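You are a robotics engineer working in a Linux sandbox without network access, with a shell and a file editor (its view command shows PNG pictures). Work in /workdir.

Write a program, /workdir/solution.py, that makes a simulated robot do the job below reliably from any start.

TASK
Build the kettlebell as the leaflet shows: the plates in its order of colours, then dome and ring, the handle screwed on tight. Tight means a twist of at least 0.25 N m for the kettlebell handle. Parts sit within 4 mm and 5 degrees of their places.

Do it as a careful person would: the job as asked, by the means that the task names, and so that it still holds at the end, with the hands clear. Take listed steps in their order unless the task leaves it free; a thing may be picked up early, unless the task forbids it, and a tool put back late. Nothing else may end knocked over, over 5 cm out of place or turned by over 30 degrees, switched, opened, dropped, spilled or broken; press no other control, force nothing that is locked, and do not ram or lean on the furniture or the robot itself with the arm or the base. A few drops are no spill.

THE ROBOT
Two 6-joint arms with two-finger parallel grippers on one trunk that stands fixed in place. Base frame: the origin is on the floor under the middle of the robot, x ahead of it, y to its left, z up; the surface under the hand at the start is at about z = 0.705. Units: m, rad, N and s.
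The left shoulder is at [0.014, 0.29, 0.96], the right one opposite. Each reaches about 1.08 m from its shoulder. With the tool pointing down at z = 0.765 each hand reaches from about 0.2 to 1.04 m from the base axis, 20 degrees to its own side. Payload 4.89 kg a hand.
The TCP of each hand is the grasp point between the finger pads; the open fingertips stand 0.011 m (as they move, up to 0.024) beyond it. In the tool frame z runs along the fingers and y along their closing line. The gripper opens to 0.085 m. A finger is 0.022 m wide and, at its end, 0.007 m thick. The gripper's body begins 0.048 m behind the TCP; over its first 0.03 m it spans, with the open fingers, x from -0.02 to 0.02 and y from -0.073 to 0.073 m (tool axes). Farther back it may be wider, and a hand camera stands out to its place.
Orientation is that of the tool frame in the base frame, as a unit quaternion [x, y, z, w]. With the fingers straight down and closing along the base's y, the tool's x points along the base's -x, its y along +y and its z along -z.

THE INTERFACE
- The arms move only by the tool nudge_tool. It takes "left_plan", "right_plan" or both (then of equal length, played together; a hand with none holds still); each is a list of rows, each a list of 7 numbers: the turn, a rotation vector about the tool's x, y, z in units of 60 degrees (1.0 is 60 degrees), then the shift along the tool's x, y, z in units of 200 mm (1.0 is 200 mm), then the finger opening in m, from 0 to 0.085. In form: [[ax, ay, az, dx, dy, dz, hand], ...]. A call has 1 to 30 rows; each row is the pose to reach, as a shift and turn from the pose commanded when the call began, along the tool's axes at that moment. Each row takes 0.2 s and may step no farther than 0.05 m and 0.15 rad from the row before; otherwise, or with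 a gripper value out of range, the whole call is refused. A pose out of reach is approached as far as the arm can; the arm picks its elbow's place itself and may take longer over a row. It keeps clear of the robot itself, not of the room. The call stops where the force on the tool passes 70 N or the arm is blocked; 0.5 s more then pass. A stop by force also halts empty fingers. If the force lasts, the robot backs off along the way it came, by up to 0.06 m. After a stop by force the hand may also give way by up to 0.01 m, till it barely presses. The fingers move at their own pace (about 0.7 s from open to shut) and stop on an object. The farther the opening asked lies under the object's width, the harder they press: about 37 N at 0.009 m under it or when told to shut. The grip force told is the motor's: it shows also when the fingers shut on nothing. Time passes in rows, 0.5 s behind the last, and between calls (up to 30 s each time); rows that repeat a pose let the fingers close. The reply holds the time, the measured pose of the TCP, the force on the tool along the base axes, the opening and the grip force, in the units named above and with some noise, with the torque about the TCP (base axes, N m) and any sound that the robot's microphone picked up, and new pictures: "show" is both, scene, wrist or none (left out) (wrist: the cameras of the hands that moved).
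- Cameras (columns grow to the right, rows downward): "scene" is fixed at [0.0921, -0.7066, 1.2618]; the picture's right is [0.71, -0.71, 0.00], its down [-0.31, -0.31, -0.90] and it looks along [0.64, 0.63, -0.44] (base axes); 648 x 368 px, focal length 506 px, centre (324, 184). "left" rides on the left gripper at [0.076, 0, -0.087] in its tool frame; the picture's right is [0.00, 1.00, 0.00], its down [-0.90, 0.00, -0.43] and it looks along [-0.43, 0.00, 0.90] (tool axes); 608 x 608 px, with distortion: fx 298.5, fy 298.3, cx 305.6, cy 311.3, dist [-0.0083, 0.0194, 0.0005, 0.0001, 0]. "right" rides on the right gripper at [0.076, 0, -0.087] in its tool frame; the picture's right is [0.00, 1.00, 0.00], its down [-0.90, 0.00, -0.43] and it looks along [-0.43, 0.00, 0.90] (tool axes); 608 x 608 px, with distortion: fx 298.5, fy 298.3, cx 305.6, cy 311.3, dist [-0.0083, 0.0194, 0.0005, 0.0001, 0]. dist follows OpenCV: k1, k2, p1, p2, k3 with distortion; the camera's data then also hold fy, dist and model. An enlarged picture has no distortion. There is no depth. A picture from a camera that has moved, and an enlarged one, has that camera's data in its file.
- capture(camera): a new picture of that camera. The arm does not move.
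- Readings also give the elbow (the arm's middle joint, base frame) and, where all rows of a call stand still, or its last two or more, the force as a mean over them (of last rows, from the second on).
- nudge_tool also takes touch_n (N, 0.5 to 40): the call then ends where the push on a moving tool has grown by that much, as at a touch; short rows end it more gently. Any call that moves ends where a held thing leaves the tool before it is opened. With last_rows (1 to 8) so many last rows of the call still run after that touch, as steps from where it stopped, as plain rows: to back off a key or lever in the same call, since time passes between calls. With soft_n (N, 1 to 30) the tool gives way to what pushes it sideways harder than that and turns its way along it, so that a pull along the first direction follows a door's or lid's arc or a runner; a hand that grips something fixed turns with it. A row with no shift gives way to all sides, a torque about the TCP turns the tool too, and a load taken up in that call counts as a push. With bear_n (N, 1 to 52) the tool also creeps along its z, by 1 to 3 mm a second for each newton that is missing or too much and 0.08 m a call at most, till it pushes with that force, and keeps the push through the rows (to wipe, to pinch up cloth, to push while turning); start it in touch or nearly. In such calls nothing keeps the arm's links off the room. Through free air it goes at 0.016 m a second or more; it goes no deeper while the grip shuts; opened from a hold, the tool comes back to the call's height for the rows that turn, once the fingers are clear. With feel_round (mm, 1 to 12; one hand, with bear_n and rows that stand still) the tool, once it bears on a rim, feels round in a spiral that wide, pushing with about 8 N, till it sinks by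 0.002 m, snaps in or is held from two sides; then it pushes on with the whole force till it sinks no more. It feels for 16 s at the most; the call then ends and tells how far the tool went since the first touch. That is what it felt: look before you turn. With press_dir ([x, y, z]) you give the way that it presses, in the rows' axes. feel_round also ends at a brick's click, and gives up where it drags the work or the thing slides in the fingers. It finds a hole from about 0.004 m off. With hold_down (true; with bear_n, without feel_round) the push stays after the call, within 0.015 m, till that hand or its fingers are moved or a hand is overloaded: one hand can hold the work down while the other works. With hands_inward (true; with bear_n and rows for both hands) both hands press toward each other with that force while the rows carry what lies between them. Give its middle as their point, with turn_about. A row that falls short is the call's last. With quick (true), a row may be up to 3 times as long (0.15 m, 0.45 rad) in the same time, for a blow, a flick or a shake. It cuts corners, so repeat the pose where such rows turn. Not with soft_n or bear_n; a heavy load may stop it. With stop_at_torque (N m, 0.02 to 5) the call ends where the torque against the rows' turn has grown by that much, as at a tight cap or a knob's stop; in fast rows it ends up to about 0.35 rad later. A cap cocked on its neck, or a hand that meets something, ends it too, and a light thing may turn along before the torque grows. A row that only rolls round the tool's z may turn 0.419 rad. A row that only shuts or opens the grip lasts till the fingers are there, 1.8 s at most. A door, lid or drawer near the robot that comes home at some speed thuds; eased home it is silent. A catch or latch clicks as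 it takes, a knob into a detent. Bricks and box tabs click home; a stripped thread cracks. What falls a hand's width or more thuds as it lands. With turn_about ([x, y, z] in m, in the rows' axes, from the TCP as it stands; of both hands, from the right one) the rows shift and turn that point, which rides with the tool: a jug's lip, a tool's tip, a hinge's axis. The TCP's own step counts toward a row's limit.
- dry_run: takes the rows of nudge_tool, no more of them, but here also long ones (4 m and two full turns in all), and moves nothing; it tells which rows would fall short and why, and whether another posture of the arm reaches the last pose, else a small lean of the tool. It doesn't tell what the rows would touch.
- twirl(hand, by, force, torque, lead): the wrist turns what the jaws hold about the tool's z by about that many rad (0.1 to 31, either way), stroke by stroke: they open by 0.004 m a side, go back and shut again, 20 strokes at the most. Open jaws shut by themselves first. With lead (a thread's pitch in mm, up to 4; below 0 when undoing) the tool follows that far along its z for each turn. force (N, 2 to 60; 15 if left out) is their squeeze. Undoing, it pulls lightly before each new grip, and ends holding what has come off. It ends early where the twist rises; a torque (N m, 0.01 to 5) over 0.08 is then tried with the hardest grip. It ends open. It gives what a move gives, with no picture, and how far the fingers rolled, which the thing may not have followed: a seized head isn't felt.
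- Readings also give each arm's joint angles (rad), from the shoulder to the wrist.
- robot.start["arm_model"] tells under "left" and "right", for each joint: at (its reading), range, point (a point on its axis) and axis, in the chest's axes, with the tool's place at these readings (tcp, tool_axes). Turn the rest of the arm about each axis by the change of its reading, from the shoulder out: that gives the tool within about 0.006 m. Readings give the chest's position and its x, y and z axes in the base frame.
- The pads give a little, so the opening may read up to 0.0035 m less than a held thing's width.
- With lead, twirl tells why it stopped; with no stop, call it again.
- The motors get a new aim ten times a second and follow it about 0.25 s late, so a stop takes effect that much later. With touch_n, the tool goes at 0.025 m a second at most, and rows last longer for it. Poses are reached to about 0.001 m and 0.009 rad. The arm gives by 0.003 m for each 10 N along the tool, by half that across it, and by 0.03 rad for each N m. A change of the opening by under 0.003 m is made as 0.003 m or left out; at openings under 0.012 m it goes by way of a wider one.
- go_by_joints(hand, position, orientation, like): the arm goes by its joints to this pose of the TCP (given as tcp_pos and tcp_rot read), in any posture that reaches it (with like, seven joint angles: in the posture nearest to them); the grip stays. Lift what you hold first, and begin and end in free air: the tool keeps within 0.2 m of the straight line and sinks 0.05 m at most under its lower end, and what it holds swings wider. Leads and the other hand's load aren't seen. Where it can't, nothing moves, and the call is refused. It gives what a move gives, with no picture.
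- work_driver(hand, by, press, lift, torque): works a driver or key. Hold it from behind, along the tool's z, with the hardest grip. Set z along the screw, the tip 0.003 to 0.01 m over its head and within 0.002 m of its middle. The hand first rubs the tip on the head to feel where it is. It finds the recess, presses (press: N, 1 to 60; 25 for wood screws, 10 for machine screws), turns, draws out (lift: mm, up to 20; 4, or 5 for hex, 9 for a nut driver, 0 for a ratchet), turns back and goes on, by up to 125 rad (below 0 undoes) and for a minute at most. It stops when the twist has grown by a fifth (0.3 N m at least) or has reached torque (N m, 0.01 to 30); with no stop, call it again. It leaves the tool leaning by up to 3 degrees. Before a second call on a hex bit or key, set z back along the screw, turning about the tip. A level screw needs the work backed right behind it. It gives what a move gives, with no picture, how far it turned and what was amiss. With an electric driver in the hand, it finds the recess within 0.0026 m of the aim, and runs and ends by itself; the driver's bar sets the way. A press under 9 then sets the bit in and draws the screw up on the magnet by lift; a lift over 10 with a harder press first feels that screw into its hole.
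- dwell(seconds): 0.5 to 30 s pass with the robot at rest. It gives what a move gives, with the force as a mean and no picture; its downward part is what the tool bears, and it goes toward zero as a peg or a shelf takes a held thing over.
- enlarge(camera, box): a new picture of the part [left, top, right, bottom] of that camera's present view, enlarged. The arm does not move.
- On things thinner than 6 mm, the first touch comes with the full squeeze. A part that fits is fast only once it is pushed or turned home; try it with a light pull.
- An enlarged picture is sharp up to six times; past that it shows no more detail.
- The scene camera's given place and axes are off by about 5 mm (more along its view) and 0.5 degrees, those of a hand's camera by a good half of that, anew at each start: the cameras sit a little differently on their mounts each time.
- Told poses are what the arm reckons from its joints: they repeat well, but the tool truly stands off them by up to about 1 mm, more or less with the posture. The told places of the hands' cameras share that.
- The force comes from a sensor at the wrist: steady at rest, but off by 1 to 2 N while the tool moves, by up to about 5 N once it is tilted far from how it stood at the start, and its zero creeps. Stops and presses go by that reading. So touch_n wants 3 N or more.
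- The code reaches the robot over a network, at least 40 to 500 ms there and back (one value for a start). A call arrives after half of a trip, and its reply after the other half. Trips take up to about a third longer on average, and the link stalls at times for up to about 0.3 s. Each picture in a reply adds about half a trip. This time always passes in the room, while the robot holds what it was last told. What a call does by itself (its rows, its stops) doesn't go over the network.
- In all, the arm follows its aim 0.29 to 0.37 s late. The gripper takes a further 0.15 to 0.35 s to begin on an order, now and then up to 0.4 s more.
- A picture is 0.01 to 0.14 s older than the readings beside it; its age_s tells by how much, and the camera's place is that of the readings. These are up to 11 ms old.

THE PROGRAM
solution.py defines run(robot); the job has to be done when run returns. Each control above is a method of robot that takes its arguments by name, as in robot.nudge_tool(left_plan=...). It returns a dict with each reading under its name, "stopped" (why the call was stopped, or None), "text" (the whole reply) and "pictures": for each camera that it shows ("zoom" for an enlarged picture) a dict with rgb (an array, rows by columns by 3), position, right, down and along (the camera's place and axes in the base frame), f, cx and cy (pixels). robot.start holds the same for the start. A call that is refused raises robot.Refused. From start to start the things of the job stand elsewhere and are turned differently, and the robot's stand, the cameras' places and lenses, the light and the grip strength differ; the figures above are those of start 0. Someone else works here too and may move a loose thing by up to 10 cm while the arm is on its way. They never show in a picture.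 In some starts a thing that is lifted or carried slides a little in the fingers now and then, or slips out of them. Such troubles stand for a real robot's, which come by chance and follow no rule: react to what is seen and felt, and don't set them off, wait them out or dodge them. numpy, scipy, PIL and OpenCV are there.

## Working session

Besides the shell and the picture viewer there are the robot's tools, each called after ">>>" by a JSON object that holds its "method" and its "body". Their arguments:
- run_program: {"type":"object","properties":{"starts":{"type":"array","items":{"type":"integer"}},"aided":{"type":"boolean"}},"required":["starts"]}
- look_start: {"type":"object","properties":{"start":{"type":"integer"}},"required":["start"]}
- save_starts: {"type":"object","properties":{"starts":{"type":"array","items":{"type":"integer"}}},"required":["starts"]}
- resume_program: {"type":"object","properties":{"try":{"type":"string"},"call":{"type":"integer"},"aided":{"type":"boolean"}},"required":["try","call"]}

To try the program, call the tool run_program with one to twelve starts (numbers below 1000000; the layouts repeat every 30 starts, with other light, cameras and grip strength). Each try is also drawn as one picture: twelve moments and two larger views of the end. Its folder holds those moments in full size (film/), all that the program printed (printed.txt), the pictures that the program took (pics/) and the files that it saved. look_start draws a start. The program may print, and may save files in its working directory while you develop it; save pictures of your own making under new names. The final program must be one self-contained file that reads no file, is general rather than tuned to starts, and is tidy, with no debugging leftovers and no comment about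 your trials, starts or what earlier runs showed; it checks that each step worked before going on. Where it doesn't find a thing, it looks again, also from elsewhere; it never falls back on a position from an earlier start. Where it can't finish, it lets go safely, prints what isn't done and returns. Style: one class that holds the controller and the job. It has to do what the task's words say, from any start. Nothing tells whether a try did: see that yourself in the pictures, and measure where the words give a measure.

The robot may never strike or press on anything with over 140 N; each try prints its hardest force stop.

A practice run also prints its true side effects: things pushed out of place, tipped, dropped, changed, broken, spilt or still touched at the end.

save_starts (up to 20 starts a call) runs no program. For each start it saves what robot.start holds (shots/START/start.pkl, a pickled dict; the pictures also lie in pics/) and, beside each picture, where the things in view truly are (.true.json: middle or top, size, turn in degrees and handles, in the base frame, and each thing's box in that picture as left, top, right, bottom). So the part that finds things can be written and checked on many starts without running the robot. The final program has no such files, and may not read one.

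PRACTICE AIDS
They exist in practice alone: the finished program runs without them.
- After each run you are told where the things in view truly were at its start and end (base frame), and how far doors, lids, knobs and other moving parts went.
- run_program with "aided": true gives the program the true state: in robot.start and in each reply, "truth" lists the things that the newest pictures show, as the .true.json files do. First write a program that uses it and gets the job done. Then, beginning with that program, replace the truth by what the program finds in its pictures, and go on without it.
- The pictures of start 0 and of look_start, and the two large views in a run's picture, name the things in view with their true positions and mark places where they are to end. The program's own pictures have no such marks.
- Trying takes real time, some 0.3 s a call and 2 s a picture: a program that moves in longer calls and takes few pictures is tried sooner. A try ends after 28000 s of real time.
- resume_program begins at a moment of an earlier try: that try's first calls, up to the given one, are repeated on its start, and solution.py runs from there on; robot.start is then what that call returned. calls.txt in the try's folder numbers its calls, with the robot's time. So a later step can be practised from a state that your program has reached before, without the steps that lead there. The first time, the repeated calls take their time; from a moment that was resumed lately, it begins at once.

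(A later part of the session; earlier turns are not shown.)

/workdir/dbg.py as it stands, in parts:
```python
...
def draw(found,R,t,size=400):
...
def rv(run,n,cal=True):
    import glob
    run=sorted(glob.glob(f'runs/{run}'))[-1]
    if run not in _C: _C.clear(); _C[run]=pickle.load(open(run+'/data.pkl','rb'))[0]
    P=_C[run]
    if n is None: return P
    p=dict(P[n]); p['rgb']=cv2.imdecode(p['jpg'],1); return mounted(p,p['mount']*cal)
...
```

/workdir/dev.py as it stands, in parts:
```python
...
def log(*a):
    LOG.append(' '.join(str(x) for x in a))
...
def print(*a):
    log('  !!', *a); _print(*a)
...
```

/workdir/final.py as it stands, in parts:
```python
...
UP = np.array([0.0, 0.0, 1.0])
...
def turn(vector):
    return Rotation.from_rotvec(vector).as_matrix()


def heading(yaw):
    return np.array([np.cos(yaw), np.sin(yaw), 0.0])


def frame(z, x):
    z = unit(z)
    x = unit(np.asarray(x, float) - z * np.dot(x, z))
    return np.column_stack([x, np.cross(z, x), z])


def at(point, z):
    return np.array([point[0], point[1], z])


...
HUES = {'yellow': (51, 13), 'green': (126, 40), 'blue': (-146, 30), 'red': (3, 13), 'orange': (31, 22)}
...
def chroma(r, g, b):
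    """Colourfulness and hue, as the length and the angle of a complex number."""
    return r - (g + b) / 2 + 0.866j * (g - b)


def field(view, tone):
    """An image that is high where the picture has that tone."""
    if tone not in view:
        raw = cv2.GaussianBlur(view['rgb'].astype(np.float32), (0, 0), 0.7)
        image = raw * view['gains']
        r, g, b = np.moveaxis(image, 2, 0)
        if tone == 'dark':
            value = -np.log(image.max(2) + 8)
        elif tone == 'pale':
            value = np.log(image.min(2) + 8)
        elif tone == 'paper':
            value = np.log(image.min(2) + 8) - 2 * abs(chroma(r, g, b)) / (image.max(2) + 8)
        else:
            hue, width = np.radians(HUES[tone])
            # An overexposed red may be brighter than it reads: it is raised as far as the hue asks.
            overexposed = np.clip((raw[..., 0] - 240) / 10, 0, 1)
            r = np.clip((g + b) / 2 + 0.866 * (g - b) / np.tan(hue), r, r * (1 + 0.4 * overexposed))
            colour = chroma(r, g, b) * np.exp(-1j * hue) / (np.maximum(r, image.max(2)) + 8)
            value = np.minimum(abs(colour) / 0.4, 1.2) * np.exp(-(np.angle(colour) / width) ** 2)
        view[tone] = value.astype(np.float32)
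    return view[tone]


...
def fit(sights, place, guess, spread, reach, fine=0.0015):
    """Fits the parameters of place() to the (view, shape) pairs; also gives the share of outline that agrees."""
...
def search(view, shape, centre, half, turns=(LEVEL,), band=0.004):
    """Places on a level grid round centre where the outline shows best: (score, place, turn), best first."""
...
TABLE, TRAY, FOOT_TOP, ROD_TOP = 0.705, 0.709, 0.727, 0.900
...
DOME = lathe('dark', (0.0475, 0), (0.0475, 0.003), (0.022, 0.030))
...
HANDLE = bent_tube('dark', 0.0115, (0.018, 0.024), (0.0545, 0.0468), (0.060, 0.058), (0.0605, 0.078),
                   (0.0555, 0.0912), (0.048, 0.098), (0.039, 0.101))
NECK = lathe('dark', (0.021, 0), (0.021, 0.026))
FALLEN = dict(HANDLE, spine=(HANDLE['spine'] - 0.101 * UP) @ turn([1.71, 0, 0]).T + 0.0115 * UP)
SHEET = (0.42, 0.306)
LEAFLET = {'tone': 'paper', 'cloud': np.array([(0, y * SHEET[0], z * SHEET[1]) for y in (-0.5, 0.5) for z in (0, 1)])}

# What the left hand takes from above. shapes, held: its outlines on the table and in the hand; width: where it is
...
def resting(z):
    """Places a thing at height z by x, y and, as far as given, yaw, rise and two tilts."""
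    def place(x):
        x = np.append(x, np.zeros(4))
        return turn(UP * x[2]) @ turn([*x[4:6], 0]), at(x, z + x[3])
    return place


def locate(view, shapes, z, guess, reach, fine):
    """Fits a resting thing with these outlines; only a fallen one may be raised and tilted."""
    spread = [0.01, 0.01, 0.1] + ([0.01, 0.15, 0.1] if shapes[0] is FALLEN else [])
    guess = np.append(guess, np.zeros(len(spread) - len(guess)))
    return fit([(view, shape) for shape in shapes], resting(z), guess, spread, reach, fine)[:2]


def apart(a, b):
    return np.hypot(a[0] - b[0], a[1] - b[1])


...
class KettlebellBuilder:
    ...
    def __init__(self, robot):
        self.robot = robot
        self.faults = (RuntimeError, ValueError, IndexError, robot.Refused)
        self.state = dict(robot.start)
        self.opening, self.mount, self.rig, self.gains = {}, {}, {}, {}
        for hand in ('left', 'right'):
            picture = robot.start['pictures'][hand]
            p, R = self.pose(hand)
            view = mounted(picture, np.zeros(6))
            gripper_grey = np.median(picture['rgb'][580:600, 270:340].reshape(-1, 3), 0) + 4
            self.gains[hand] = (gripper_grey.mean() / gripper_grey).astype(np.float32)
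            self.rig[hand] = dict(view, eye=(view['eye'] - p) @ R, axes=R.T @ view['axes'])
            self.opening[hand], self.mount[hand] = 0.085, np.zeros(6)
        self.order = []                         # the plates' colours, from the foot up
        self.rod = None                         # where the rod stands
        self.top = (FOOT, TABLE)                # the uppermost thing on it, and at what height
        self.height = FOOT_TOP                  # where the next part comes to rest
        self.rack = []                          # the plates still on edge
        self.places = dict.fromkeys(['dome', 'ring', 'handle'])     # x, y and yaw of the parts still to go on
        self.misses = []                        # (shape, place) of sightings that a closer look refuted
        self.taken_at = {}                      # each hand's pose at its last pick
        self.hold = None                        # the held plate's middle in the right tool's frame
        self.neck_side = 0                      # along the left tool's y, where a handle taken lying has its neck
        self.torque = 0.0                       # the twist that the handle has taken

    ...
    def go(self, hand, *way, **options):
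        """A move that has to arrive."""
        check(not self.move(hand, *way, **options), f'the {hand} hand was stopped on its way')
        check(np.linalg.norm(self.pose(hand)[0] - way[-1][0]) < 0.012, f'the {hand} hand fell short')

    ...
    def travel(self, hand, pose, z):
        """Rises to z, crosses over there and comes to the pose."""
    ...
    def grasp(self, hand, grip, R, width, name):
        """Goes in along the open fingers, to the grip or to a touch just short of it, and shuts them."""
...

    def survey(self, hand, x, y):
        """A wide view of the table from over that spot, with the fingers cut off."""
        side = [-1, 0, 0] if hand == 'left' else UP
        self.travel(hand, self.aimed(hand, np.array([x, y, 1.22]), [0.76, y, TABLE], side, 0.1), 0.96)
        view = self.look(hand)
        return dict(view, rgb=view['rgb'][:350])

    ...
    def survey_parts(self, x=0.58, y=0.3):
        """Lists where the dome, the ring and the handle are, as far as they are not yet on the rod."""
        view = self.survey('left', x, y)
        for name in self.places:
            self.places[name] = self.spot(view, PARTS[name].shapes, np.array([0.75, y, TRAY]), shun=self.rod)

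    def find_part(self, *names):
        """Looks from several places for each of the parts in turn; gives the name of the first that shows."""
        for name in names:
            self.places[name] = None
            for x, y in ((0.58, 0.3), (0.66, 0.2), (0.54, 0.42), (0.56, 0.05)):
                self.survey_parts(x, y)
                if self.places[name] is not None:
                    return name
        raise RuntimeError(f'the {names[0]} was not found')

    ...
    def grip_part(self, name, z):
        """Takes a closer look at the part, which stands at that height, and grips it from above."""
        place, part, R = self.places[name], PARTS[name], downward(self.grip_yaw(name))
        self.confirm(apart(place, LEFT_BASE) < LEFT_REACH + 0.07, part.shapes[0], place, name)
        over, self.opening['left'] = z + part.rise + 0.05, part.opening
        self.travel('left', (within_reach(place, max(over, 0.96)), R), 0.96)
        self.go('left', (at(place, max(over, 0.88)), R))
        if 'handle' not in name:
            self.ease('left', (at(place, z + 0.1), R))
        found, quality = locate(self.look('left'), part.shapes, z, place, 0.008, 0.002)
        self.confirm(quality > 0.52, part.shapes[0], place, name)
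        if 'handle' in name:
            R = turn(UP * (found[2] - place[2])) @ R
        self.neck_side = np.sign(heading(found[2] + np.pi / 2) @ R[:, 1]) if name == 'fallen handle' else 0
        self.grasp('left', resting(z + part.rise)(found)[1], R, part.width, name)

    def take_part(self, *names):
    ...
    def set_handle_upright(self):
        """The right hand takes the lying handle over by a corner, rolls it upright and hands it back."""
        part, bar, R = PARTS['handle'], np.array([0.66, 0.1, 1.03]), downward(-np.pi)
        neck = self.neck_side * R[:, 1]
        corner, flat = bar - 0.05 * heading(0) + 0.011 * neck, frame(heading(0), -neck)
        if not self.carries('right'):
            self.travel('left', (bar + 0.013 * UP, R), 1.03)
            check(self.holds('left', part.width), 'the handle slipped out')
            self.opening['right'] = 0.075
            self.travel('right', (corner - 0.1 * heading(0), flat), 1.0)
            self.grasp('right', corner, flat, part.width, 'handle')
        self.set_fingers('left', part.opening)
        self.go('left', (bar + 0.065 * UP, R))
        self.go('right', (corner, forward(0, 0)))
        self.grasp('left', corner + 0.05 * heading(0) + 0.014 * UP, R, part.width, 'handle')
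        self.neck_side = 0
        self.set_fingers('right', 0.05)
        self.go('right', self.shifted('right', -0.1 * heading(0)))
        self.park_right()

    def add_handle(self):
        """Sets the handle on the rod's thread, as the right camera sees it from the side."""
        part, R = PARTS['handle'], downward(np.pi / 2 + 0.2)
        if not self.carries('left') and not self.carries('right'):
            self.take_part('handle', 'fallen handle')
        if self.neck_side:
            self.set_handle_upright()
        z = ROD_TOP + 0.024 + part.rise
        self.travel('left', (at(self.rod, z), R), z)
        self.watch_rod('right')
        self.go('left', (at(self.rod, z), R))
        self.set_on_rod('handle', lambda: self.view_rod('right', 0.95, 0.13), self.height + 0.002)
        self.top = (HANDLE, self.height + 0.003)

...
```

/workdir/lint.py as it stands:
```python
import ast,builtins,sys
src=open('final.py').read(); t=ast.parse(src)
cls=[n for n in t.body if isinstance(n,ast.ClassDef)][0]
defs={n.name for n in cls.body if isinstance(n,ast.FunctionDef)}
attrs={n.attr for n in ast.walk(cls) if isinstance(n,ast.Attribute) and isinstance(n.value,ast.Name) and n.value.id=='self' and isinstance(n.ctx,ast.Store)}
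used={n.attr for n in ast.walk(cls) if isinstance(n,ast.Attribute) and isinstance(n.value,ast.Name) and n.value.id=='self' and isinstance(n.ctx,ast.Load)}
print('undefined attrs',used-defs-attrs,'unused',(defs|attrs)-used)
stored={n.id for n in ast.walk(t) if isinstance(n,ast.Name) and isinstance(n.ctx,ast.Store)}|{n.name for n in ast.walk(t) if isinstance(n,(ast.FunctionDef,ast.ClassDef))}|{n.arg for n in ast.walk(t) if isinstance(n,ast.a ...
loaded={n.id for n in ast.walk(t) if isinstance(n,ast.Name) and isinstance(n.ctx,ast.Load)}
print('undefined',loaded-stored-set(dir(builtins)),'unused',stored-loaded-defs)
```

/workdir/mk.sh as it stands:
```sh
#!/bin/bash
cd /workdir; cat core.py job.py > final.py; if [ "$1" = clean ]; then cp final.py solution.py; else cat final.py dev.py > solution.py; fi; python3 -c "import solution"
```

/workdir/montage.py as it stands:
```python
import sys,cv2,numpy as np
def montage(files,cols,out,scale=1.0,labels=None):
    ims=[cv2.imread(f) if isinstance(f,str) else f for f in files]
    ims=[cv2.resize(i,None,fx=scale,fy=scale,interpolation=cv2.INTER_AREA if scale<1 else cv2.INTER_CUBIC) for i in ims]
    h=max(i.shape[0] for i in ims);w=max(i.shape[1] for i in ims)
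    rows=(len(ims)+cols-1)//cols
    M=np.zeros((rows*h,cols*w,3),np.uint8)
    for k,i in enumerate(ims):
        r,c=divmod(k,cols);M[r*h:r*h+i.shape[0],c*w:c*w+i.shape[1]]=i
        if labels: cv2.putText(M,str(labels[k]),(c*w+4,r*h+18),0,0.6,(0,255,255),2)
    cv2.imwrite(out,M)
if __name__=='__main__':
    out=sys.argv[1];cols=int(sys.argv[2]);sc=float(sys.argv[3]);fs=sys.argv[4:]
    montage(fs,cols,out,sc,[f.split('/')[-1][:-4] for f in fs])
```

```bash
cd /workdir; f(){ awk '/DROPPED/{p=1} /==== screw_handle/{p=0} p' runs/027_start$1/log.txt; }; echo == 5; f 5 | grep -v "fit spot\|search\|fit locate\|survey\|view_rod\|top_seen\|tip_seen" | cut -c1-200 | head -28; f 5 | grep TRUTH | cut -c1-200 | head; for s in 9 10 3 18 23; do echo == $s; f $s | grep "TRUTH\|fit grip\|DROPPED" | cut -c1-200 | head -6; done
```

```text
== 5
==== DROPPED after call 234
  !! Trouble with setting on the handle: let go on purpose.
#235 [532] l back_off p [0.7957 0.2298 1.0305] F [-0.9 -0.1 -2.5] M [ 0.16 -0.05 -0.06] op 0.0696 q6 0.546 
==== add_handle() after call 235; rod [ 0.771  -0.0081  0.    ] mounts [ 2.  -0.2 -3.2 -2.   4.1 -0. ] [-0.3 -0.4  1.   3.3  0.6  1.1]
#236 [534] r travel<park_right<take_part<add_handle p [ 0.5002 -0.2999  1.0003] F [-2.4  0.9  2.3] M [ 0.08  0.16 -0.13] op 0.0237 q6 -0.005 
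#249 [590] l travel<grip_part<take_part<add_handle p [0.7318 0.3951 0.959 ] F [ 0.2 -0.9 -0.7] M [ 0.1   0.04 -0.01] op 0.0496 q6 0.136 
#250 [591] l grip_part<take_part<add_handle p [0.7317 0.3948 0.8798] F [-0.3 -0.9 -0.6] M [ 0.1  -0.01 -0.01] op 0.0496 q6 0.138 
#251 capture left grip_part<take_part<add_handle 
     fit grip_part dark [ 0.7332  0.3959 -2.8511 -0.0025  0.014   0.0308] q=0.67
#252 [598] l grasp<grip_part<take_part<add_handle p [0.7335 0.3959 0.7317] F [ 0.  -0.9 -0.1] M [ 0.09  0.   -0.01] op 0.0496 q6 0.127 
#253 [600] l set_fingers<grasp<grip_part<take_part<add_handle p [0.7334 0.3959 0.7317] F [-0.3 -1.1  0.1] M [ 0.1   0.01 -0.04] op 0.0237 q6 0.127 
#254 [602] l take_part<add_handle p [0.7336 0.3961 0.7716] F [-0.4 -0.9 -6.5] M [ 0.26  0.   -0.02] op 0.024 q6 0.129 
#255 [604] l take_part<add_handle p [0.7332 0.3963 0.9499] F [-0.1 -0.2 -5.8] M [ 0.16  0.05 -0.01] op 0.024 q6 0.129 
#256 [610] l travel<set_handle_upright<add_handle p [0.662  0.1108 1.0429] F [-0.4  0.2 -5.8] M [-0.24 -0.04 -0.02] op 0.024 q6 -2.752 
#257 [612] l travel<set_handle_upright<add_handle p [0.6589 0.1003 1.0435] F [ 0.4 -0.4 -5.4] M [-0.14  0.08 -0.01] op 0.024 q6 -2.855 
#258 [616] r travel<set_handle_upright<add_handle p [0.5109 0.1114 1.0281] F [-2.7  0.7  2.1] M [ 0.15  0.19 -0.08] op 0.0755 q6 1.567 
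#259 [622] r grasp<set_handle_upright<add_handle p [0.6101 0.1104 1.0297] F [-2.7  1.   2.5] M [ 0.11  0.24 -0.15] op 0.0755 q6 1.567 
#260 [624] r set_fingers<grasp<set_handle_upright<add_handle p [0.6098 0.1095 1.0307] F [-3.2 -1.4  3.1] M [-0.18 -0.01 -0.13] op 0.0285 q6 1.557 
#261 [625] l set_fingers<set_handle_upright<add_handle p [0.6588 0.1005 1.0442] F [-0.2 -0.5 -1. ] M [ 0.05 -0.01 -0.01] op 0.0605 q6 -2.854 
#262 [627] l set_handle_upright<add_handle p [0.6594 0.1001 1.0947] F [-0.2 -0.5 -0.9] M [ 0.06 -0.02 -0.01] op 0.0605 q6 -2.854 
#263 [630] r set_handle_upright<add_handle p [0.6101 0.1113 1.0303] F [-2.4  0.9 -2.4] M [ 0.17  0.4  -0.12] op 0.024 q6 0.0 
#264 [634] l grasp<set_handle_upright<add_handle p [0.6607 0.1109 1.0443] F [-0.6 -0.1  0. ] M [ 0.   -0.08 -0.01] op 0.0605 q6 -2.864 
#265 [636] l set_fingers<grasp<set_handle_upright<add_handle p [0.661  0.111  1.0452] F [2.6 0.1 0.7] M [-0.02 -0.13 -0.01] op 0.0 q6 -2.864 
#266 [638] l grasp<set_handle_upright<add_handle p [0.661  0.111  1.0452] F [2.6 0.2 0.9] M [-0.05 -0.11 -0.01] op 0.0 q6 -2.864 
#267 [639] l set_fingers<grasp<set_handle_upright<add_handle p [0.6604 0.1105 1.0444] F [ 0.5 -0.2  0.1] M [ 0.08 -0.05 -0.01] op 0.012 q6 -2.864 
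  !! Trouble with setting on the handle: the fingers did not get the handle.
==== add_handle() after call 267; rod [ 0.7709 -0.0082  0.    ] mounts [ 2.  -0.2 -3.2 -2.   4.1 -0. ] [-0.3 -0.4  1.   3.3  0.6  1.1]
#268 [641] l set_fingers<set_handle_upright<add_handle p [0.6605 0.1106 1.0442] F [-0.2  0.  -1. ] M [-0.03 -0.01  0.01] op 0.0608 q6 -2.864 
#238 capture left survey<survey_parts<find_part<take_part<add_handle TRUTH handle[0.743, 0.355, 0.726] y17 t100
#240 capture left survey<survey_parts<find_part<take_part<add_handle TRUTH tray[0.842, 0.213, 0.716] y-85 t0
== 9
==== DROPPED after call 223
#227 capture left survey<survey_parts<find_part<take_part<add_handle TRUTH handle[0.675, 0.324, 0.725] y-99 t101
#243 enlarge left view_rod<watch_rod<take_part<add_handle TRUTH tray[0.81, 0.327, 0.716] y-100 t0
     fit grip_part dark [ 0.629   0.3218 -1.7552  0.0155 -0.3043 -0.2237] q=0.34
     fit grip_part dark [ 0.6288  0.3341 -1.6737  0.0069 -0.4323  0.2801] q=0.46
== 10
==== DROPPED after call 225
#229 capture left survey<survey_parts<find_part<take_part<add_handle TRUTH handle[0.571, 0.204, 0.728] y-123 t105
== 3
==== DROPPED after call 227
#231 capture left survey<survey_parts<find_part<take_part<add_handle TRUTH handle[0.769, 0.335, 0.728] y15 t96
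#243 enlarge left view_rod<watch_rod<take_part<add_handle TRUTH tray[0.758, 0.432, 0.716] y-72 t0
     fit grip_part dark [ 0.7816  0.2916  0.2843  0.0087 -0.1457 -0.0251] q=0.60
#267 enlarge right view_rod<watch_rod<add_handle TRUTH handle[0.759, 0.09, 0.986] y101 t1
#269 enlarge right view_rod<set_on_rod<add_handle TRUTH handle[0.758, 0.091, 0.985] y101 t1
== 18
==== DROPPED after call 227
#231 capture left survey<survey_parts<find_part<take_part<add_handle TRUTH handle[0.816, 0.305, 0.726] y-99 t100
     fit grip_part dark [ 0.8558  0.2987  1.4109 -0.0038  0.0314 -0.0152] q=0.75
#264 enlarge right view_rod<watch_rod<add_handle TRUTH handle[0.626, 0.071, 0.989] y101 t1
#266 enlarge right view_rod<set_on_rod<add_handle TRUTH handle[0.625, 0.071, 0.986] y102 t1
== 23
==== DROPPED after call 236
#240 capture left survey<survey_parts<find_part<take_part<add_handle TRUTH handle[0.668, 0.307, 0.728] y-132 t106
     fit grip_part dark [ 0.6379  0.3327 -2.3041 -0.0059  0.1944  0.0118] q=0.71
#274 enlarge right view_rod<watch_rod<add_handle TRUTH handle[0.758, -0.031, 0.989] y102 t2
#276 enlarge right view_rod<set_on_rod<add_handle TRUTH handle[0.759, -0.032, 0.988] y102 t3
```

```bash
cd /workdir && for s in 9 10; do echo == $s; awk '/DROPPED/{p=1} p' runs/027_start$s/log.txt | grep "capture" | cut -c1-90 | head -14; done; python3 - <<'E'
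from dbg import *
ims=[];lab=[]
for s in (9,10):
    P=rv(f'027_start{s}',None); d={9:223,10:225}[s]
    ks=[k for k,p in P.items() if k>d and p['where'].startswith('survey<')][:4]+[k for k,p in P.items() if k>d and p['where'].startswith('grip_part')][:2]
    for k in ks: ims.append(np.ascontiguousarray(rv(f'027_start{s}',k)['rgb'][:450,:,::-1])); lab.append(f'{s} #{k}')
montage(ims,4,'tmp/a.png',0.66,lab)
E
```

```text
== 9
#227 capture left survey<survey_parts<find_part<take_part<add_handle TRUTH handle[0.675, 0
#229 capture left survey<survey_parts<find_part<take_part<add_handle 
#231 capture left survey<survey_parts<find_part<take_part<add_handle 
#233 capture left survey<survey_parts<find_part<take_part<add_handle 
#235 capture left survey<survey_parts<find_part<take_part<add_handle 
#237 capture left survey<survey_parts<find_part<take_part<add_handle 
#239 capture left survey<survey_parts<find_part<take_part<add_handle 
#241 capture left survey<survey_parts<find_part<take_part<add_handle 
#246 capture left grip_part<take_part<add_handle 
#250 capture left survey<survey_parts<find_part<take_part<add_handle 
#252 capture left survey<survey_parts<find_part<take_part<add_handle 
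#254 capture left survey<survey_parts<find_part<take_part<add_handle 
#256 capture left survey<survey_parts<find_part<take_part<add_handle 
#258 capture left survey<survey_parts<find_part<take_part<add_handle 
== 10
#229 capture left survey<survey_parts<find_part<take_part<add_handle TRUTH handle[0.571, 0
#231 capture left survey<survey_parts<find_part<take_part<add_handle 
#233 capture left survey<survey_parts<find_part<take_part<add_handle 
#235 capture left survey<survey_parts<find_part<take_part<add_handle 
#237 capture left survey<survey_parts<find_part<take_part<add_handle 
#239 capture left survey<survey_parts<find_part<take_part<add_handle 
#241 capture left survey<survey_parts<find_part<take_part<add_handle 
#243 capture left survey<survey_parts<find_part<take_part<add_handle 
#246 capture left survey<survey_parts<find_part<take_part<add_handle 
#248 capture left survey<survey_parts<find_part<take_part<add_handle 
#250 capture left survey<survey_parts<find_part<take_part<add_handle 
#252 capture left survey<survey_parts<find_part<take_part<add_handle 
#254 capture left survey<survey_parts<find_part<take_part<add_handle 
#256 capture left survey<survey_parts<find_part<take_part<add_handle 
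```

View /workdir/tmp/a.png

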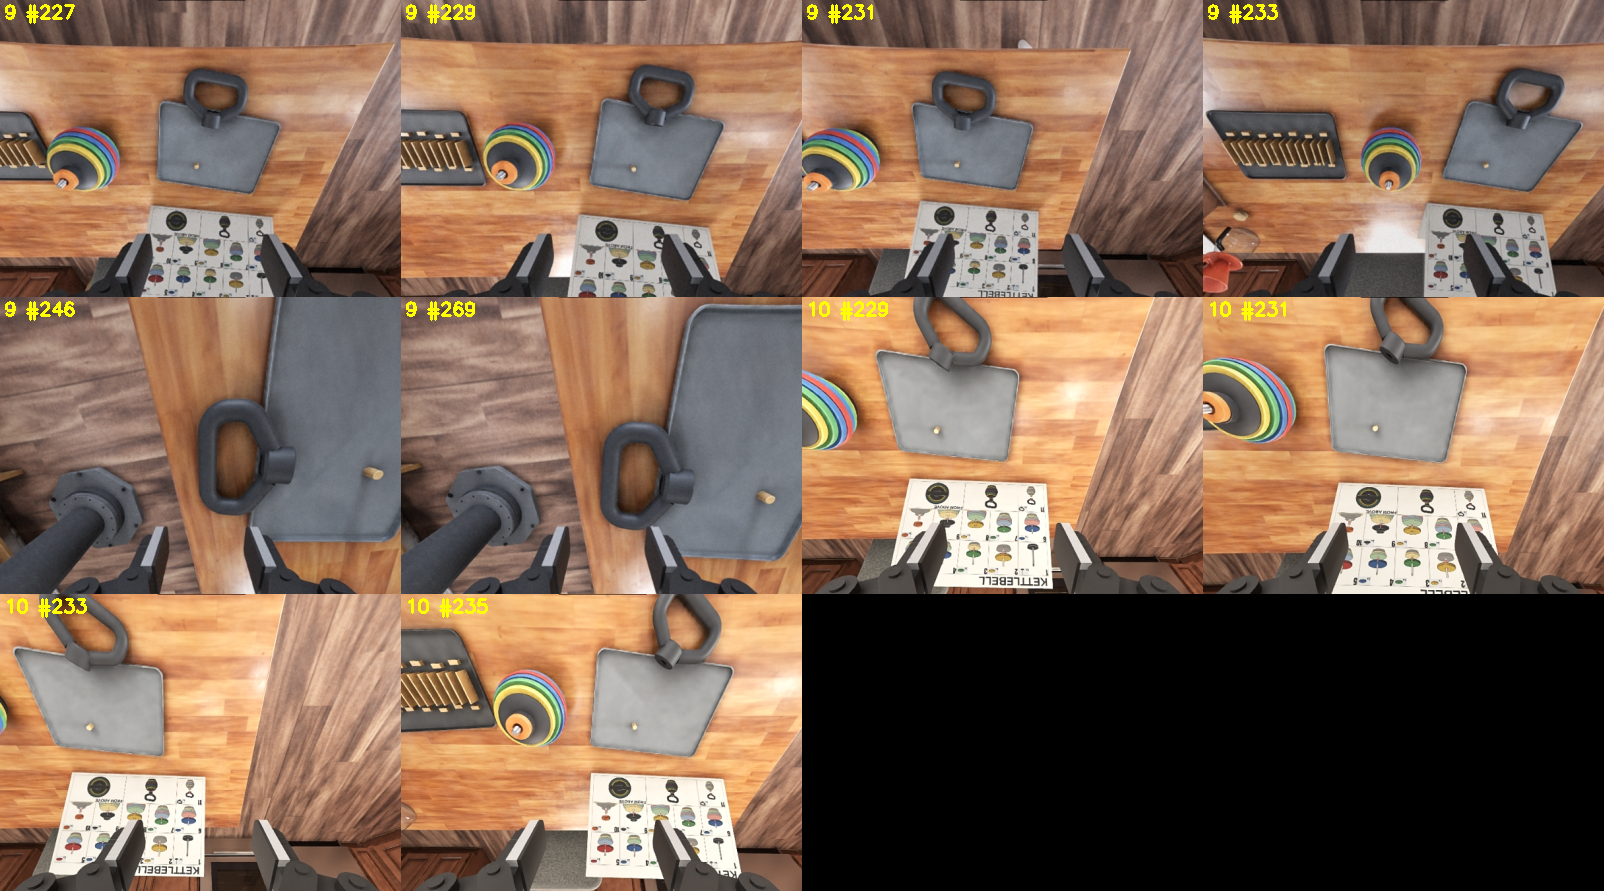

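```bash
cd /workdir && cat > t18.py <<'E'
from dbg import *
from final import *
run='027_start9'; ims=[]
turns=[turn(UP*a) for a in np.radians(np.arange(0,360,10))]
for k in (235,237,241):
    v=rv(run,k); v=dict(v,rgb=v['rgb'][:350])
    hits=search(v,FALLEN,np.array([.66,.32,TRAY]),(.1,.1),turns)[:3]
    for sc,place,R in hits:
        x,q,f=fit([(v,FALLEN)],resting(TRAY),[*place[:2],np.arctan2(R[1,0],R[0,0]),0,0,0],[.01,.01,.1,.01,.15,.1],.006,.003)
        print(k,round(float(sc),2),round(float(q),2),x)
        if sc==hits[0][0]: ims+=draw(f,*resting(TRAY)(x))
for g in ([.635,.33,-1.73,-.004,.05,0],):
    v=rv(run,246); x,q,f=fit([(v,FALLEN)],resting(TRAY),g,[.01,.01,.1,.01,.15,.1],.008,.002); print(x,q); ims+=draw(f,*resting(TRAY)(x))
cv2.imwrite('tmp/b.png',np.clip((field(v,'dark')+5.5)*120,0,255).astype(np.uint8)[100:450,150:550]); ims.append(cv2.imread('tmp/b.png'))
montage(ims,3,'tmp/a.png',1.0)
E
OMP_NUM_THREADS=1 python3 t18.py; awk '/^#235 /{p=1} /^#243 /{p=0} p' runs/027_start9/log.txt | grep "fit\|capture" | cut -c1-120 | grep -v "^ *fit spot dark \[[^ ]* *[^ ]* *[^ ]* *\]" | awk 'NF>8 || /capture/' | head -30
```

```text
235 0.6 0.45 [ 0.627   0.3282 -1.7499 -0.0034 -0.4141 -0.0854]
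235 0.56 0.43 [ 0.6273  0.326  -1.7285 -0.0034 -0.2905 -0.1653]
235 0.55 0.41 [ 0.6276  0.3243 -1.6872 -0.0089 -0.2045 -0.1471]
237 0.61 0.48 [ 0.6308  0.3225 -1.7523  0.0221 -0.342  -0.12  ]
237 0.57 0.47 [ 0.6308  0.3221 -1.7513  0.0229 -0.3395 -0.1255]
237 0.54 0.47 [ 0.6306  0.3207 -1.752   0.0254 -0.3537 -0.1837]
241 0.75 0.48 [ 0.6274  0.3156 -1.7641  0.0104 -0.182  -0.1829]
241 0.73 0.53 [ 0.627   0.3116 -1.7495  0.0243 -0.1175 -0.11  ]
241 0.63 0.51 [ 0.6269  0.3138 -1.7604  0.0129 -0.1718 -0.1944]
[ 0.6336  0.3297 -1.7376 -0.0019  0.0068  0.0043] 0.56173825
#235 capture left survey<survey_parts<find_part<take_part<add_handle 
     fit spot dark [ 0.7039  0.3182  1.521  -0.0026 -0.3612  0.1338] q=0.34
     fit spot dark [ 0.6371  0.326  -1.7123 -0.0374  0.3501  0.045 ] q=0.48
     fit spot dark [ 0.6273  0.326  -1.7285 -0.0034 -0.2905 -0.1653] q=0.43
     fit spot dark [ 0.7044  0.3186  1.5067 -0.0185 -0.1323 -0.0874] q=0.32
     fit spot dark [ 0.6952  0.3187  1.6703 -0.0005  0.1286 -0.001 ] q=0.29
     fit spot dark [ 0.6286  0.3139 -1.5456  0.0114  0.2112 -0.4536] q=0.41
#237 capture left survey<survey_parts<find_part<take_part<add_handle 
     fit spot dark [ 0.6308  0.3222 -1.7508  0.0224 -0.3363 -0.1285] q=0.49
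     fit spot dark [ 0.6308  0.3215 -1.7517  0.0243 -0.3438 -0.1406] q=0.47
     fit spot dark [ 0.6324  0.306  -1.4651  0.025   0.1326 -0.3655] q=0.32
     fit spot dark [ 0.6945  0.2972  0.8838 -0.0075  0.3869  0.0343] q=0.40
     fit spot dark [ 0.6439  0.3074 -1.2804 -0.0002  0.0162 -0.1296] q=0.30
     fit spot dark [ 0.7014  0.3268  1.7533 -0.005  -0.1812  0.0626] q=0.25
#239 capture left survey<survey_parts<find_part<take_part<add_handle 
     fit spot dark [ 0.6329  0.3235 -1.636  -0.0123  0.2878  0.1832] q=0.44
     fit spot dark [ 0.6334  0.3237 -1.6448 -0.0132  0.2932  0.2036] q=0.49
     fit spot dark [ 0.6333  0.3239 -1.6452 -0.0128  0.2994  0.2031] q=0.49
     fit spot dark [ 0.7013  0.3133  1.5525 -0.0317  0.1189  0.0083] q=0.38
     fit spot dark [ 0.7018  0.3104  1.4858 -0.0314  0.0319  0.0666] q=0.38
     fit spot dark [ 0.692   0.3076  1.3886 -0.0104  0.2137  0.1523] q=0.35
#241 capture left survey<survey_parts<find_part<take_part<add_handle 
     fit spot dark [ 0.5627 -0.0278  1.568 ] q=0.46
     fit spot dark [ 0.6273  0.3151 -1.7501  0.0194 -0.1658 -0.082 ] q=0.50
     fit spot dark [ 0.6272  0.3118 -1.7487  0.0237 -0.1071 -0.1116] q=0.52
     fit spot dark [ 0.8322 -0.2114 -0.0274 -0.0048 -0.1276  0.0329] q=0.25
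     fit spot dark [ 0.6966  0.3197  1.4642 -0.0064 -0.0768 -0.02  ] q=0.28
     fit spot dark [ 0.6222  0.311  -1.3654  0.0005 -0.1335 -0.0431] q=0.29
     fit spot dark [ 0.6287  0.3143 -1.737   0.0161 -0.0805 -0.0662] q=0.53
```

View /workdir/tmp/a.png

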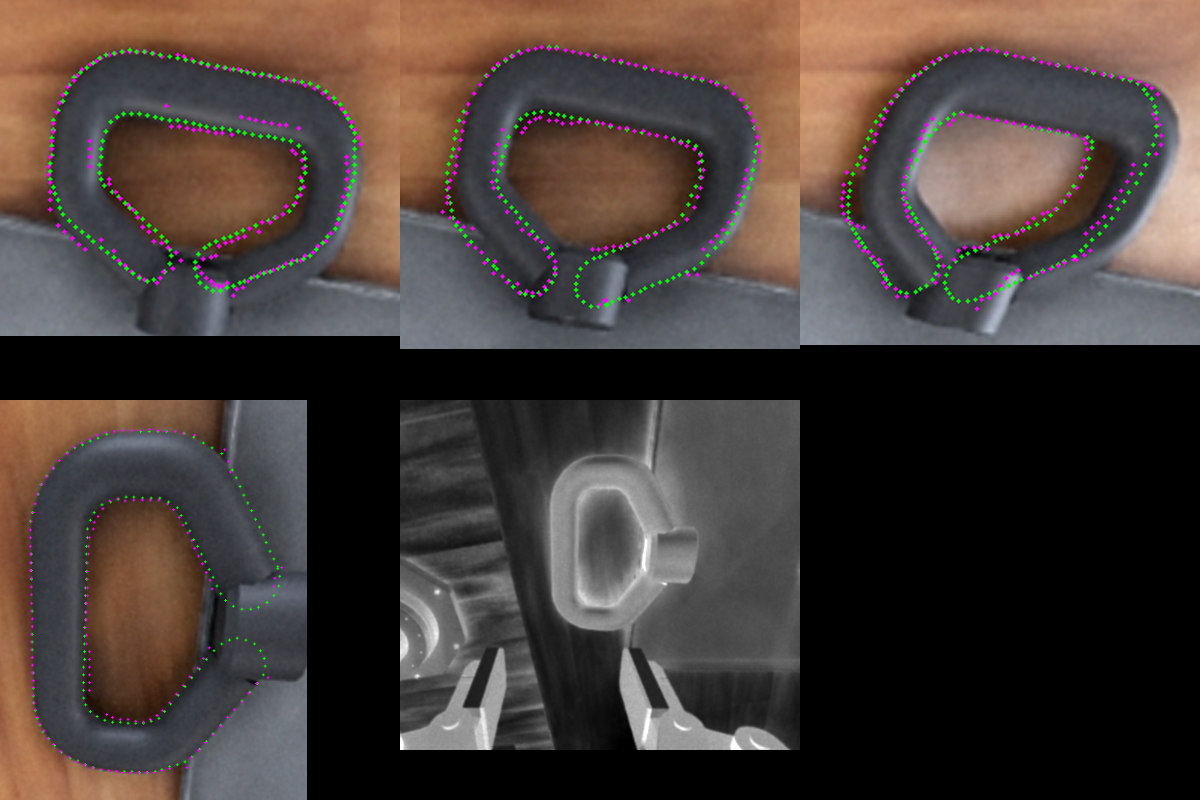

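```bash
cd /workdir && cat > t19.py <<'E'
import sys,re
from dbg import *
from final import *
from multiprocessing import Pool
cv2.setNumThreads(1)
CASES={'024_start0':(.893,.036),'024_start6':(.657,.368),'024_start13':(.79,.27),'024_start26':(.85,.24),'026_start6':(.831,.3),'026_start14':(.629,.071),'027_start3':(.769,.335),'027_start5':(.743,.355),'027_start9':(.675,.324),'027_start18':(.816,.305),'027_start23':(.668,.307)}
turns=[turn(UP*a) for a in np.radians(np.arange(0,360,10))]
def tone(v,k):
    im=cv2.GaussianBlur(v['rgb'].astype(np.float32),(0,0),.7)*v['gains']; m=im.max(2)+8
    return dict(v,dark=(-np.log(m)-k*abs(chroma(*np.moveaxis(im,2,0)))/m).astype(np.float32))
def one(run):
    P=rv(run,None); out=[]
    if run.startswith('024'): ks=[max(P)]; cl=[]
    else:
        d=int(re.search(r'DROPPED after call (\d+)',open(f'runs/{run}/log.txt').read()).group(1))
        ks=[k for k,p in P.items() if k>d and p['where'].startswith('survey<')][:1]; cl=[k for k,p in P.items() if k>d and p['where'].startswith('grip_part')][:1]
    for K in (0,.7,1.4,2):
        v=rv(run,ks[0]); v=tone(dict(v,rgb=v['rgb'][:350]),K)
        o=[(sc+q,x) for sc,place,R in search(v,FALLEN,np.array([.75,.3,TRAY]),(.25,.3),turns)[:6] for x,q in [locate(v,[FALLEN],TRAY,[*place[:2],np.arctan2(R[1,0],R[0,0])],.006,.003)]]
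        m,x=max(o,key=lambda a:a[0]); s=f'{run} K{K} merit {m:.2f} {x.round(3)} d={apart(x,CASES[run])*1000:.0f}'
        if cl:
            y,q=locate(tone(rv(run,cl[0]),K),[FALLEN],TRAY,x,.008,.002); s+=f'  close q {q:.2f} {y.round(3)}'
        out.append(s)
    return '\n'.join(out)
if __name__=='__main__':
    with Pool(2) as p: print('\n'.join(p.map(one,CASES)))
E
OMP_NUM_THREADS=1 timeout 560 python3 t19.py
```

```text
024_start0 K0 merit 1.07 [ 0.923  0.011  0.888 -0.001 -0.064  0.227] d=39
024_start0 K0.7 merit 1.20 [ 0.934  0.013  1.05  -0.012  0.03   0.039] d=47
024_start0 K1.4 merit 1.32 [ 0.935  0.016  1.111 -0.011  0.016 -0.011] d=47
024_start0 K2 merit 1.36 [ 0.933  0.016  1.091 -0.012  0.063  0.032] d=44
024_start6 K0 merit 0.81 [ 0.992  0.341 -1.862 -0.02  -0.241  0.232] d=336
024_start6 K0.7 merit 0.70 [ 0.611  0.357 -1.606 -0.007 -0.435  0.116] d=48
024_start6 K1.4 merit 0.75 [ 0.947  0.259 -1.407 -0.002 -0.028  0.031] d=310
024_start6 K2 merit 0.82 [ 0.946  0.261 -1.422 -0.    -0.066  0.011] d=309
024_start13 K0 merit 1.37 [ 0.83   0.284  1.875 -0.004  0.092 -0.025] d=43
024_start13 K0.7 merit 1.53 [ 0.832  0.285  1.864 -0.007  0.076 -0.016] d=45
024_start13 K1.4 merit 1.58 [ 0.833  0.285  1.868 -0.01   0.067 -0.021] d=46
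024_start13 K2 merit 1.62 [ 0.834  0.286  1.869 -0.011  0.062 -0.022] d=47
024_start26 K0 merit 1.10 [ 0.884  0.25   1.853  0.011 -0.13   0.163] d=36
024_start26 K0.7 merit 1.24 [ 0.887  0.252  1.885  0.007 -0.143  0.129] d=39
024_start26 K1.4 merit 1.29 [ 0.888  0.253  1.897  0.004 -0.138  0.115] d=40
024_start26 K2 merit 1.34 [ 0.889  0.254  1.937  0.002 -0.116  0.053] d=42
026_start6 K0 merit 1.22 [ 0.864  0.268  0.799 -0.006 -0.036  0.03 ] d=46  close q 0.74 [ 0.86   0.267  0.761  0.003 -0.087  0.087]
026_start6 K0.7 merit 1.45 [ 0.864  0.268  0.791 -0.007 -0.024  0.041] d=46  close q 0.78 [ 0.86   0.267  0.76   0.003 -0.078  0.078]
026_start6 K1.4 merit 1.47 [ 0.865  0.268  0.787 -0.008 -0.023  0.046] d=46  close q 0.79 [ 0.86   0.267  0.76   0.003 -0.068  0.086]
026_start6 K2 merit 1.48 [ 0.865  0.268  0.787 -0.01  -0.027  0.048] d=47  close q 0.80 [ 0.86   0.267  0.759  0.002 -0.057  0.083]
026_start14 K0 merit 1.39 [ 0.624  0.03  -0.095 -0.004  0.093  0.019] d=41  close q 0.71 [ 0.626  0.03  -0.057 -0.004  0.059 -0.036]
026_start14 K0.7 merit 1.59 [ 0.625  0.028 -0.079 -0.007  0.083  0.006] d=43  close q 0.76 [ 0.627  0.03  -0.058 -0.005  0.087 -0.038]
026_start14 K1.4 merit 1.63 [ 0.626  0.027 -0.066 -0.009  0.073 -0.005] d=44  close q 0.79 [ 0.627  0.031 -0.059 -0.006  0.117 -0.039]
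026_start14 K2 merit 1.65 [ 0.626  0.027 -0.061 -0.009  0.071 -0.01 ] d=44  close q 0.79 [ 0.627  0.031 -0.059 -0.007  0.124 -0.044]
027_start3 K0 merit 1.08 [ 0.77   0.294  0.269  0.013  0.232 -0.044] d=41  close q 0.39 [ 0.766  0.286  0.24   0.029 -0.188 -0.118]
027_start3 K0.7 merit 1.10 [ 0.773  0.295  0.266  0.01   0.21  -0.049] d=41  close q 0.61 [ 0.782  0.292  0.283  0.009 -0.151 -0.026]
027_start3 K1.4 merit 1.11 [ 0.774  0.295  0.266  0.006  0.188 -0.05 ] d=41  close q 0.61 [ 0.782  0.292  0.282  0.009 -0.152 -0.029]
027_start3 K2 merit 1.11 [ 0.775  0.295  0.265  0.006  0.178 -0.042] d=41  close q 0.61 [ 0.781  0.292  0.28   0.008 -0.149 -0.033]
027_start5 K0 merit 1.35 [ 0.732  0.395 -2.843 -0.002  0.062  0.007] d=42  close q 0.68 [ 0.733  0.396 -2.851 -0.003  0.018  0.032]
027_start5 K0.7 merit 1.52 [ 0.732  0.395 -2.845 -0.004  0.08   0.004] d=41  close q 0.75 [ 0.733  0.396 -2.85  -0.004  0.045  0.036]
027_start5 K1.4 merit 1.57 [ 0.733  0.395 -2.845 -0.006  0.075  0.007] d=42  close q 0.76 [ 0.733  0.395 -2.85  -0.005  0.066  0.039]
027_start5 K2 merit 1.57 [ 0.734  0.396 -2.848 -0.009  0.062  0.023] d=42  close q 0.76 [ 0.734  0.395 -2.849 -0.006  0.075  0.04 ]
027_start9 K0 merit 1.00 [ 0.628  0.324 -1.69  -0.01  -0.172 -0.102] d=47  close q 0.50 [ 0.632  0.331 -1.778 -0.    -0.152 -0.375]
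027_start9 K0.7 merit 1.23 [ 0.63   0.329 -1.774  0.009 -0.22  -0.104] d=46  close q 0.66 [ 0.633  0.33  -1.732  0.002 -0.035  0.045]
027_start9 K1.4 merit 1.32 [ 0.63   0.329 -1.77   0.008 -0.196 -0.107] d=45  close q 0.69 [ 0.633  0.33  -1.731 -0.    -0.022  0.027]
027_start9 K2 merit 1.40 [ 0.63   0.329 -1.768  0.007 -0.177 -0.115] d=45  close q 0.71 [ 0.634  0.33  -1.731 -0.    -0.017  0.026]
027_start18 K0 merit 1.35 [ 0.856  0.297  1.426 -0.006  0.062 -0.032] d=41  close q 0.74 [ 0.856  0.299  1.411 -0.004  0.031 -0.016]
027_start18 K0.7 merit 1.59 [ 0.858  0.298  1.429 -0.009  0.049 -0.037] d=43  close q 0.80 [ 0.856  0.299  1.411 -0.004  0.035 -0.023]
027_start18 K1.4 merit 1.65 [ 0.859  0.298  1.432 -0.011  0.039 -0.043] d=44  close q 0.82 [ 0.856  0.299  1.41  -0.004  0.044 -0.026]
027_start18 K2 merit 1.67 [ 0.86   0.298  1.429 -0.012  0.032 -0.041] d=45  close q 0.84 [ 0.855  0.299  1.41  -0.005  0.049 -0.028]
027_start23 K0 merit 1.35 [ 0.636  0.33  -2.285 -0.003  0.265 -0.056] d=39  close q 0.71 [ 0.638  0.333 -2.304 -0.006  0.194  0.012]
027_start23 K0.7 merit 1.59 [ 0.636  0.33  -2.288 -0.005  0.23  -0.06 ] d=40  close q 0.84 [ 0.638  0.333 -2.302 -0.006  0.171  0.005]
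027_start23 K1.4 merit 1.68 [ 0.636  0.331 -2.292 -0.006  0.204 -0.043] d=40  close q 0.85 [ 0.638  0.333 -2.301 -0.006  0.167  0.001]
027_start23 K2 merit 1.72 [ 0.636  0.331 -2.293 -0.007  0.192 -0.034] d=40  close q 0.88 [ 0.637  0.333 -2.302 -0.005  0.155  0.002]
```

```bash
cd /workdir && cp job.py job_v5.py && python3 - <<'E'
def rep(a,b,n=1):
    global s
    assert s.count(a)==n,(s.count(a),a)
    s=s.replace(a,b)
s=open('core.py').read()
rep("""        if tone == 'dark':
            value = -np.log(image.max(2) + 8)
        elif tone == 'pale':
            value = np.log(image.min(2) + 8)
        elif tone == 'paper':
            value = np.log(image.min(2) + 8) - 2 * abs(chroma(r, g, b)) / (image.max(2) + 8)
        else:
""","""        if tone not in HUES:
            value = np.log(image.min(2) + 8) if 'pale' in tone else -np.log(image.max(2) + 8)
            if 'grey' in tone:
                value -= 2 * abs(chroma(r, g, b)) / (image.max(2) + 8)
        else:
""")
rep('''"""An image that is high where the picture has that tone."""''','''"""An image that is high where the picture has that tone: a hue, or dark or pale, perhaps also grey."""''')
open('core.py','w').write(s)

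s=open('job.py').read()
rep("""FALLEN = dict(HANDLE, spine=(HANDLE['spine'] - 0.101 * UP) @ turn([1.71, 0, 0]).T + 0.0115 * UP)
""","""TOPPLE = turn([1.71, 0, 0])
FALLEN = dict(HANDLE, tone='dark grey', spine=(HANDLE['spine'] - 0.101 * UP) @ TOPPLE.T + 0.0115 * UP)
""")
rep("""LEAFLET = {'tone': 'paper', 'cloud': np.array([(0, y * SHEET[0], z * SHEET[1]) for y in (-0.5, 0.5) for z in (0, 1)])}
""","""LEAFLET = {'tone': 'pale grey',
           'cloud': np.array([(0, y * SHEET[0], z * SHEET[1]) for y in (-0.5, 0.5) for z in (0, 1)])}
""")
rep("""        self.neck_side = 0                      # along the left tool's y, where a handle taken lying has its neck
""","""        self.lie = None                         # the axes, in the left tool's frame, of a handle taken lying
""")
rep("""        self.places = dict.fromkeys(['dome', 'ring', 'handle'])     # x, y and yaw of the parts still to go on
""","""        self.places = {'dome': None, 'ring': None, 'handle': None}  # x, y and yaw of the parts still to go on
""")
rep("""        self.neck_side = np.sign(heading(found[2] + np.pi / 2) @ R[:, 1]) if name == 'fallen handle' else 0
        self.grasp('left', resting(z + part.rise)(found)[1], R, part.width, name)
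""","""        axes, grip = resting(z + part.rise)(found)
        self.lie = R.T @ axes @ TOPPLE if name == 'fallen handle' else None
        self.grasp('left', grip, R, part.width, name)
""")
rep("""        neck = self.neck_side * R[:, 1]
        corner, flat = bar - 0.05 * heading(0) + 0.011 * neck, frame(heading(0), -neck)
""","""        along, _, up = (R @ self.lie).T
        pinch = frame(along * np.sign(along[0]), up)
        corner = bar - pinch @ [0.011, 0, 0.05]
""")
rep("""            self.travel('right', (corner - 0.1 * heading(0), flat), 1.0)
            self.grasp('right', corner, flat, part.width, 'handle')
""","""            self.travel('right', (corner - 0.1 * pinch[:, 2], pinch), 1.0)
            self.grasp('right', corner, pinch, part.width, 'handle')
""")
rep("""        self.go('left', (bar + 0.065 * UP, R))
""","""        self.go('left', (at(bar, corner[2] + 0.075), R))
""")
rep("""corner + 0.05 * heading(0) + 0.014 * UP, R, part.width, 'handle')
        self.neck_side = 0
""","""corner + [0.05, 0, 0.014], R, part.width, 'handle')
        self.lie = None
""")
rep("if self.neck_side:","if self.lie is not None:")
rep("""    def survey(self, hand, x, y):
        \"\"\"A wide view of the table from over that spot, with the fingers cut off.\"\"\"
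""","""    def survey(self, hand, x, y):
        \"\"\"A wide view of the table ahead of that spot, with the fingers cut off.\"\"\"
""")
rep("[0.76, y, TABLE]","[x + 0.18, y, TABLE]")
rep("PARTS[name].shapes, np.array([0.75, y, TRAY]), shun=self.rod)","PARTS[name].shapes, np.array([x + 0.17, y, TRAY]), shun=self.rod)")
rep("((0.58, 0.3), (0.66, 0.2), (0.54, 0.42), (0.56, 0.05))","((0.58, 0.3), (0.66, 0.2), (0.46, 0.38), (0.48, 0.05))")
open('job.py','w').write(s)
E
./mk.sh && python3 lint.py && awk 'length>120' final.py
cat > t20.py <<'E'
import glob
from dbg import *
from final import *
from multiprocessing import Pool
cv2.setNumThreads(1)
def one(run):
    P=rv(run[5:],None); out=run[5:]
    for name,shape,key in (('handle',HANDLE,'take_part<add_handle'),('dome',DOME,'take_part<add_cap')):
        ks=[k for k,p in P.items() if p['where'].startswith('survey<') and key in p['where']]
        cl=[k for k,p in P.items() if p['where'].startswith('grip_part') and key in p['where']]
        if not ks or not cl: continue
        turns=[turn(UP*a) for a in np.radians(np.arange(0,180 if shape is HANDLE else 1,10))]
        for tone in ('dark','dark grey'):
            sh=dict(shape,tone=tone); v=rv(run[5:],ks[0]); v=dict(v,rgb=v['rgb'][:350])
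            o=[(sc+q,x) for sc,place,R in search(v,sh,np.array([.75,.3,TRAY]),(.25,.3),turns)[:6] for x,q in [locate(v,[sh],TRAY,[*place[:2],np.arctan2(R[1,0],R[0,0])],.006,.003)] if apart(x,P[ks[0]]['rod'])>.08]
            m,x=max(o,key=lambda a:a[0]); y,q=locate(rv(run[5:],cl[0]),[sh],TRAY,x,.008,.002)
            out+=f' | {name[0]} {tone[-4:]} {m:.2f} q{q:.2f} {y[0]:.4f},{y[1]:.4f}'
    return out
if __name__=='__main__':
    with Pool(2) as p: print('\n'.join(p.map(one,sorted(glob.glob('runs/019*')+glob.glob('runs/025*')))))
E
OMP_NUM_THREADS=1 timeout 560 python3 t20.py
```

```text
undefined attrs set() unused {'__init__', 'run'}
undefined set() unused {'_'}
019_start133 | h dark 1.46 q0.78 0.7127,0.2475 | h grey 1.44 q0.77 0.7127,0.2475 | d dark 2.00 q1.00 0.6342,0.3538 | d grey 2.00 q1.00 0.6343,0.3538
019_start19 | h dark 1.22 q0.82 0.8022,0.1478 | h grey 1.20 q0.78 0.8022,0.1478 | d dark 2.00 q1.00 0.7123,0.2445 | d grey 2.00 q1.00 0.7123,0.2446
019_start20 | h dark 1.74 q0.84 0.8598,0.2516 | h grey 1.70 q0.84 0.8598,0.2517 | d dark 2.00 q1.00 0.7883,0.3629 | d grey 2.00 q1.00 0.7883,0.3629
019_start21 | h dark 1.35 q0.80 0.8548,0.2444 | h grey 1.47 q0.79 0.8548,0.2446 | d dark 1.75 q0.70 0.7640,0.3401 | d grey 1.62 q0.68 0.7640,0.3399
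019_start268 | h dark 1.56 q0.85 0.8418,0.2136 | h grey 1.52 q0.85 0.8418,0.2137 | d dark 1.93 q0.90 0.8327,0.3450 | d grey 1.88 q0.83 0.8327,0.3449
019_start28 | h dark 1.69 q0.87 0.8426,0.2126 | h grey 1.66 q0.88 0.8426,0.2128 | d dark 2.00 q0.99 0.8338,0.3442 | d grey 2.00 q1.00 0.8338,0.3442
019_start341 | h dark 1.53 q0.79 0.8024,0.2627 | h grey 1.48 q0.85 0.8024,0.2629 | d dark 2.00 q1.00 0.7606,0.3879 | d grey 2.00 q1.00 0.7607,0.3879
019_start476 | h dark 1.24 q0.85 0.7733,0.2583 | h grey 1.28 q0.85 0.7732,0.2583 | d dark 1.74 q0.75 0.6692,0.3390 | d grey 1.72 q0.74 0.6692,0.3390
019_start512 | d dark 1.96 q0.99 0.7050,0.4905 | d grey 1.95 q0.99 0.7050,0.4905
019_start659 | h dark 1.24 q0.84 0.8435,0.2322 | h grey 1.40 q0.84 0.8435,0.2322 | d dark 1.54 q0.76 0.8279,0.3632 | d grey 1.56 q0.76 0.8279,0.3632
019_start724 | h dark 1.67 q0.85 0.8092,0.2084 | h grey 1.61 q0.86 0.8092,0.2085 | d dark 2.00 q1.00 0.7488,0.3261 | d grey 2.00 q1.00 0.7488,0.3260
019_start895 | h dark 1.71 q0.85 0.9150,0.2224 | h grey 1.61 q0.85 0.9150,0.2224 | d dark 2.00 q1.00 0.8772,0.3488 | d grey 2.00 q1.00 0.8772,0.3488
025_start1047 | h dark 1.28 q0.85 0.7536,0.3491 | h grey 1.27 q0.88 0.7536,0.3491 | d dark 1.87 q0.97 0.7227,0.4777 | d grey 1.87 q0.98 0.7227,0.4777
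025_start512 | h dark 1.40 q0.86 0.7711,0.3751 | h grey 1.39 q0.85 0.7711,0.3751 | d dark 1.98 q0.99 0.7051,0.4903 | d grey 1.97 q0.99 0.7052,0.4903
```

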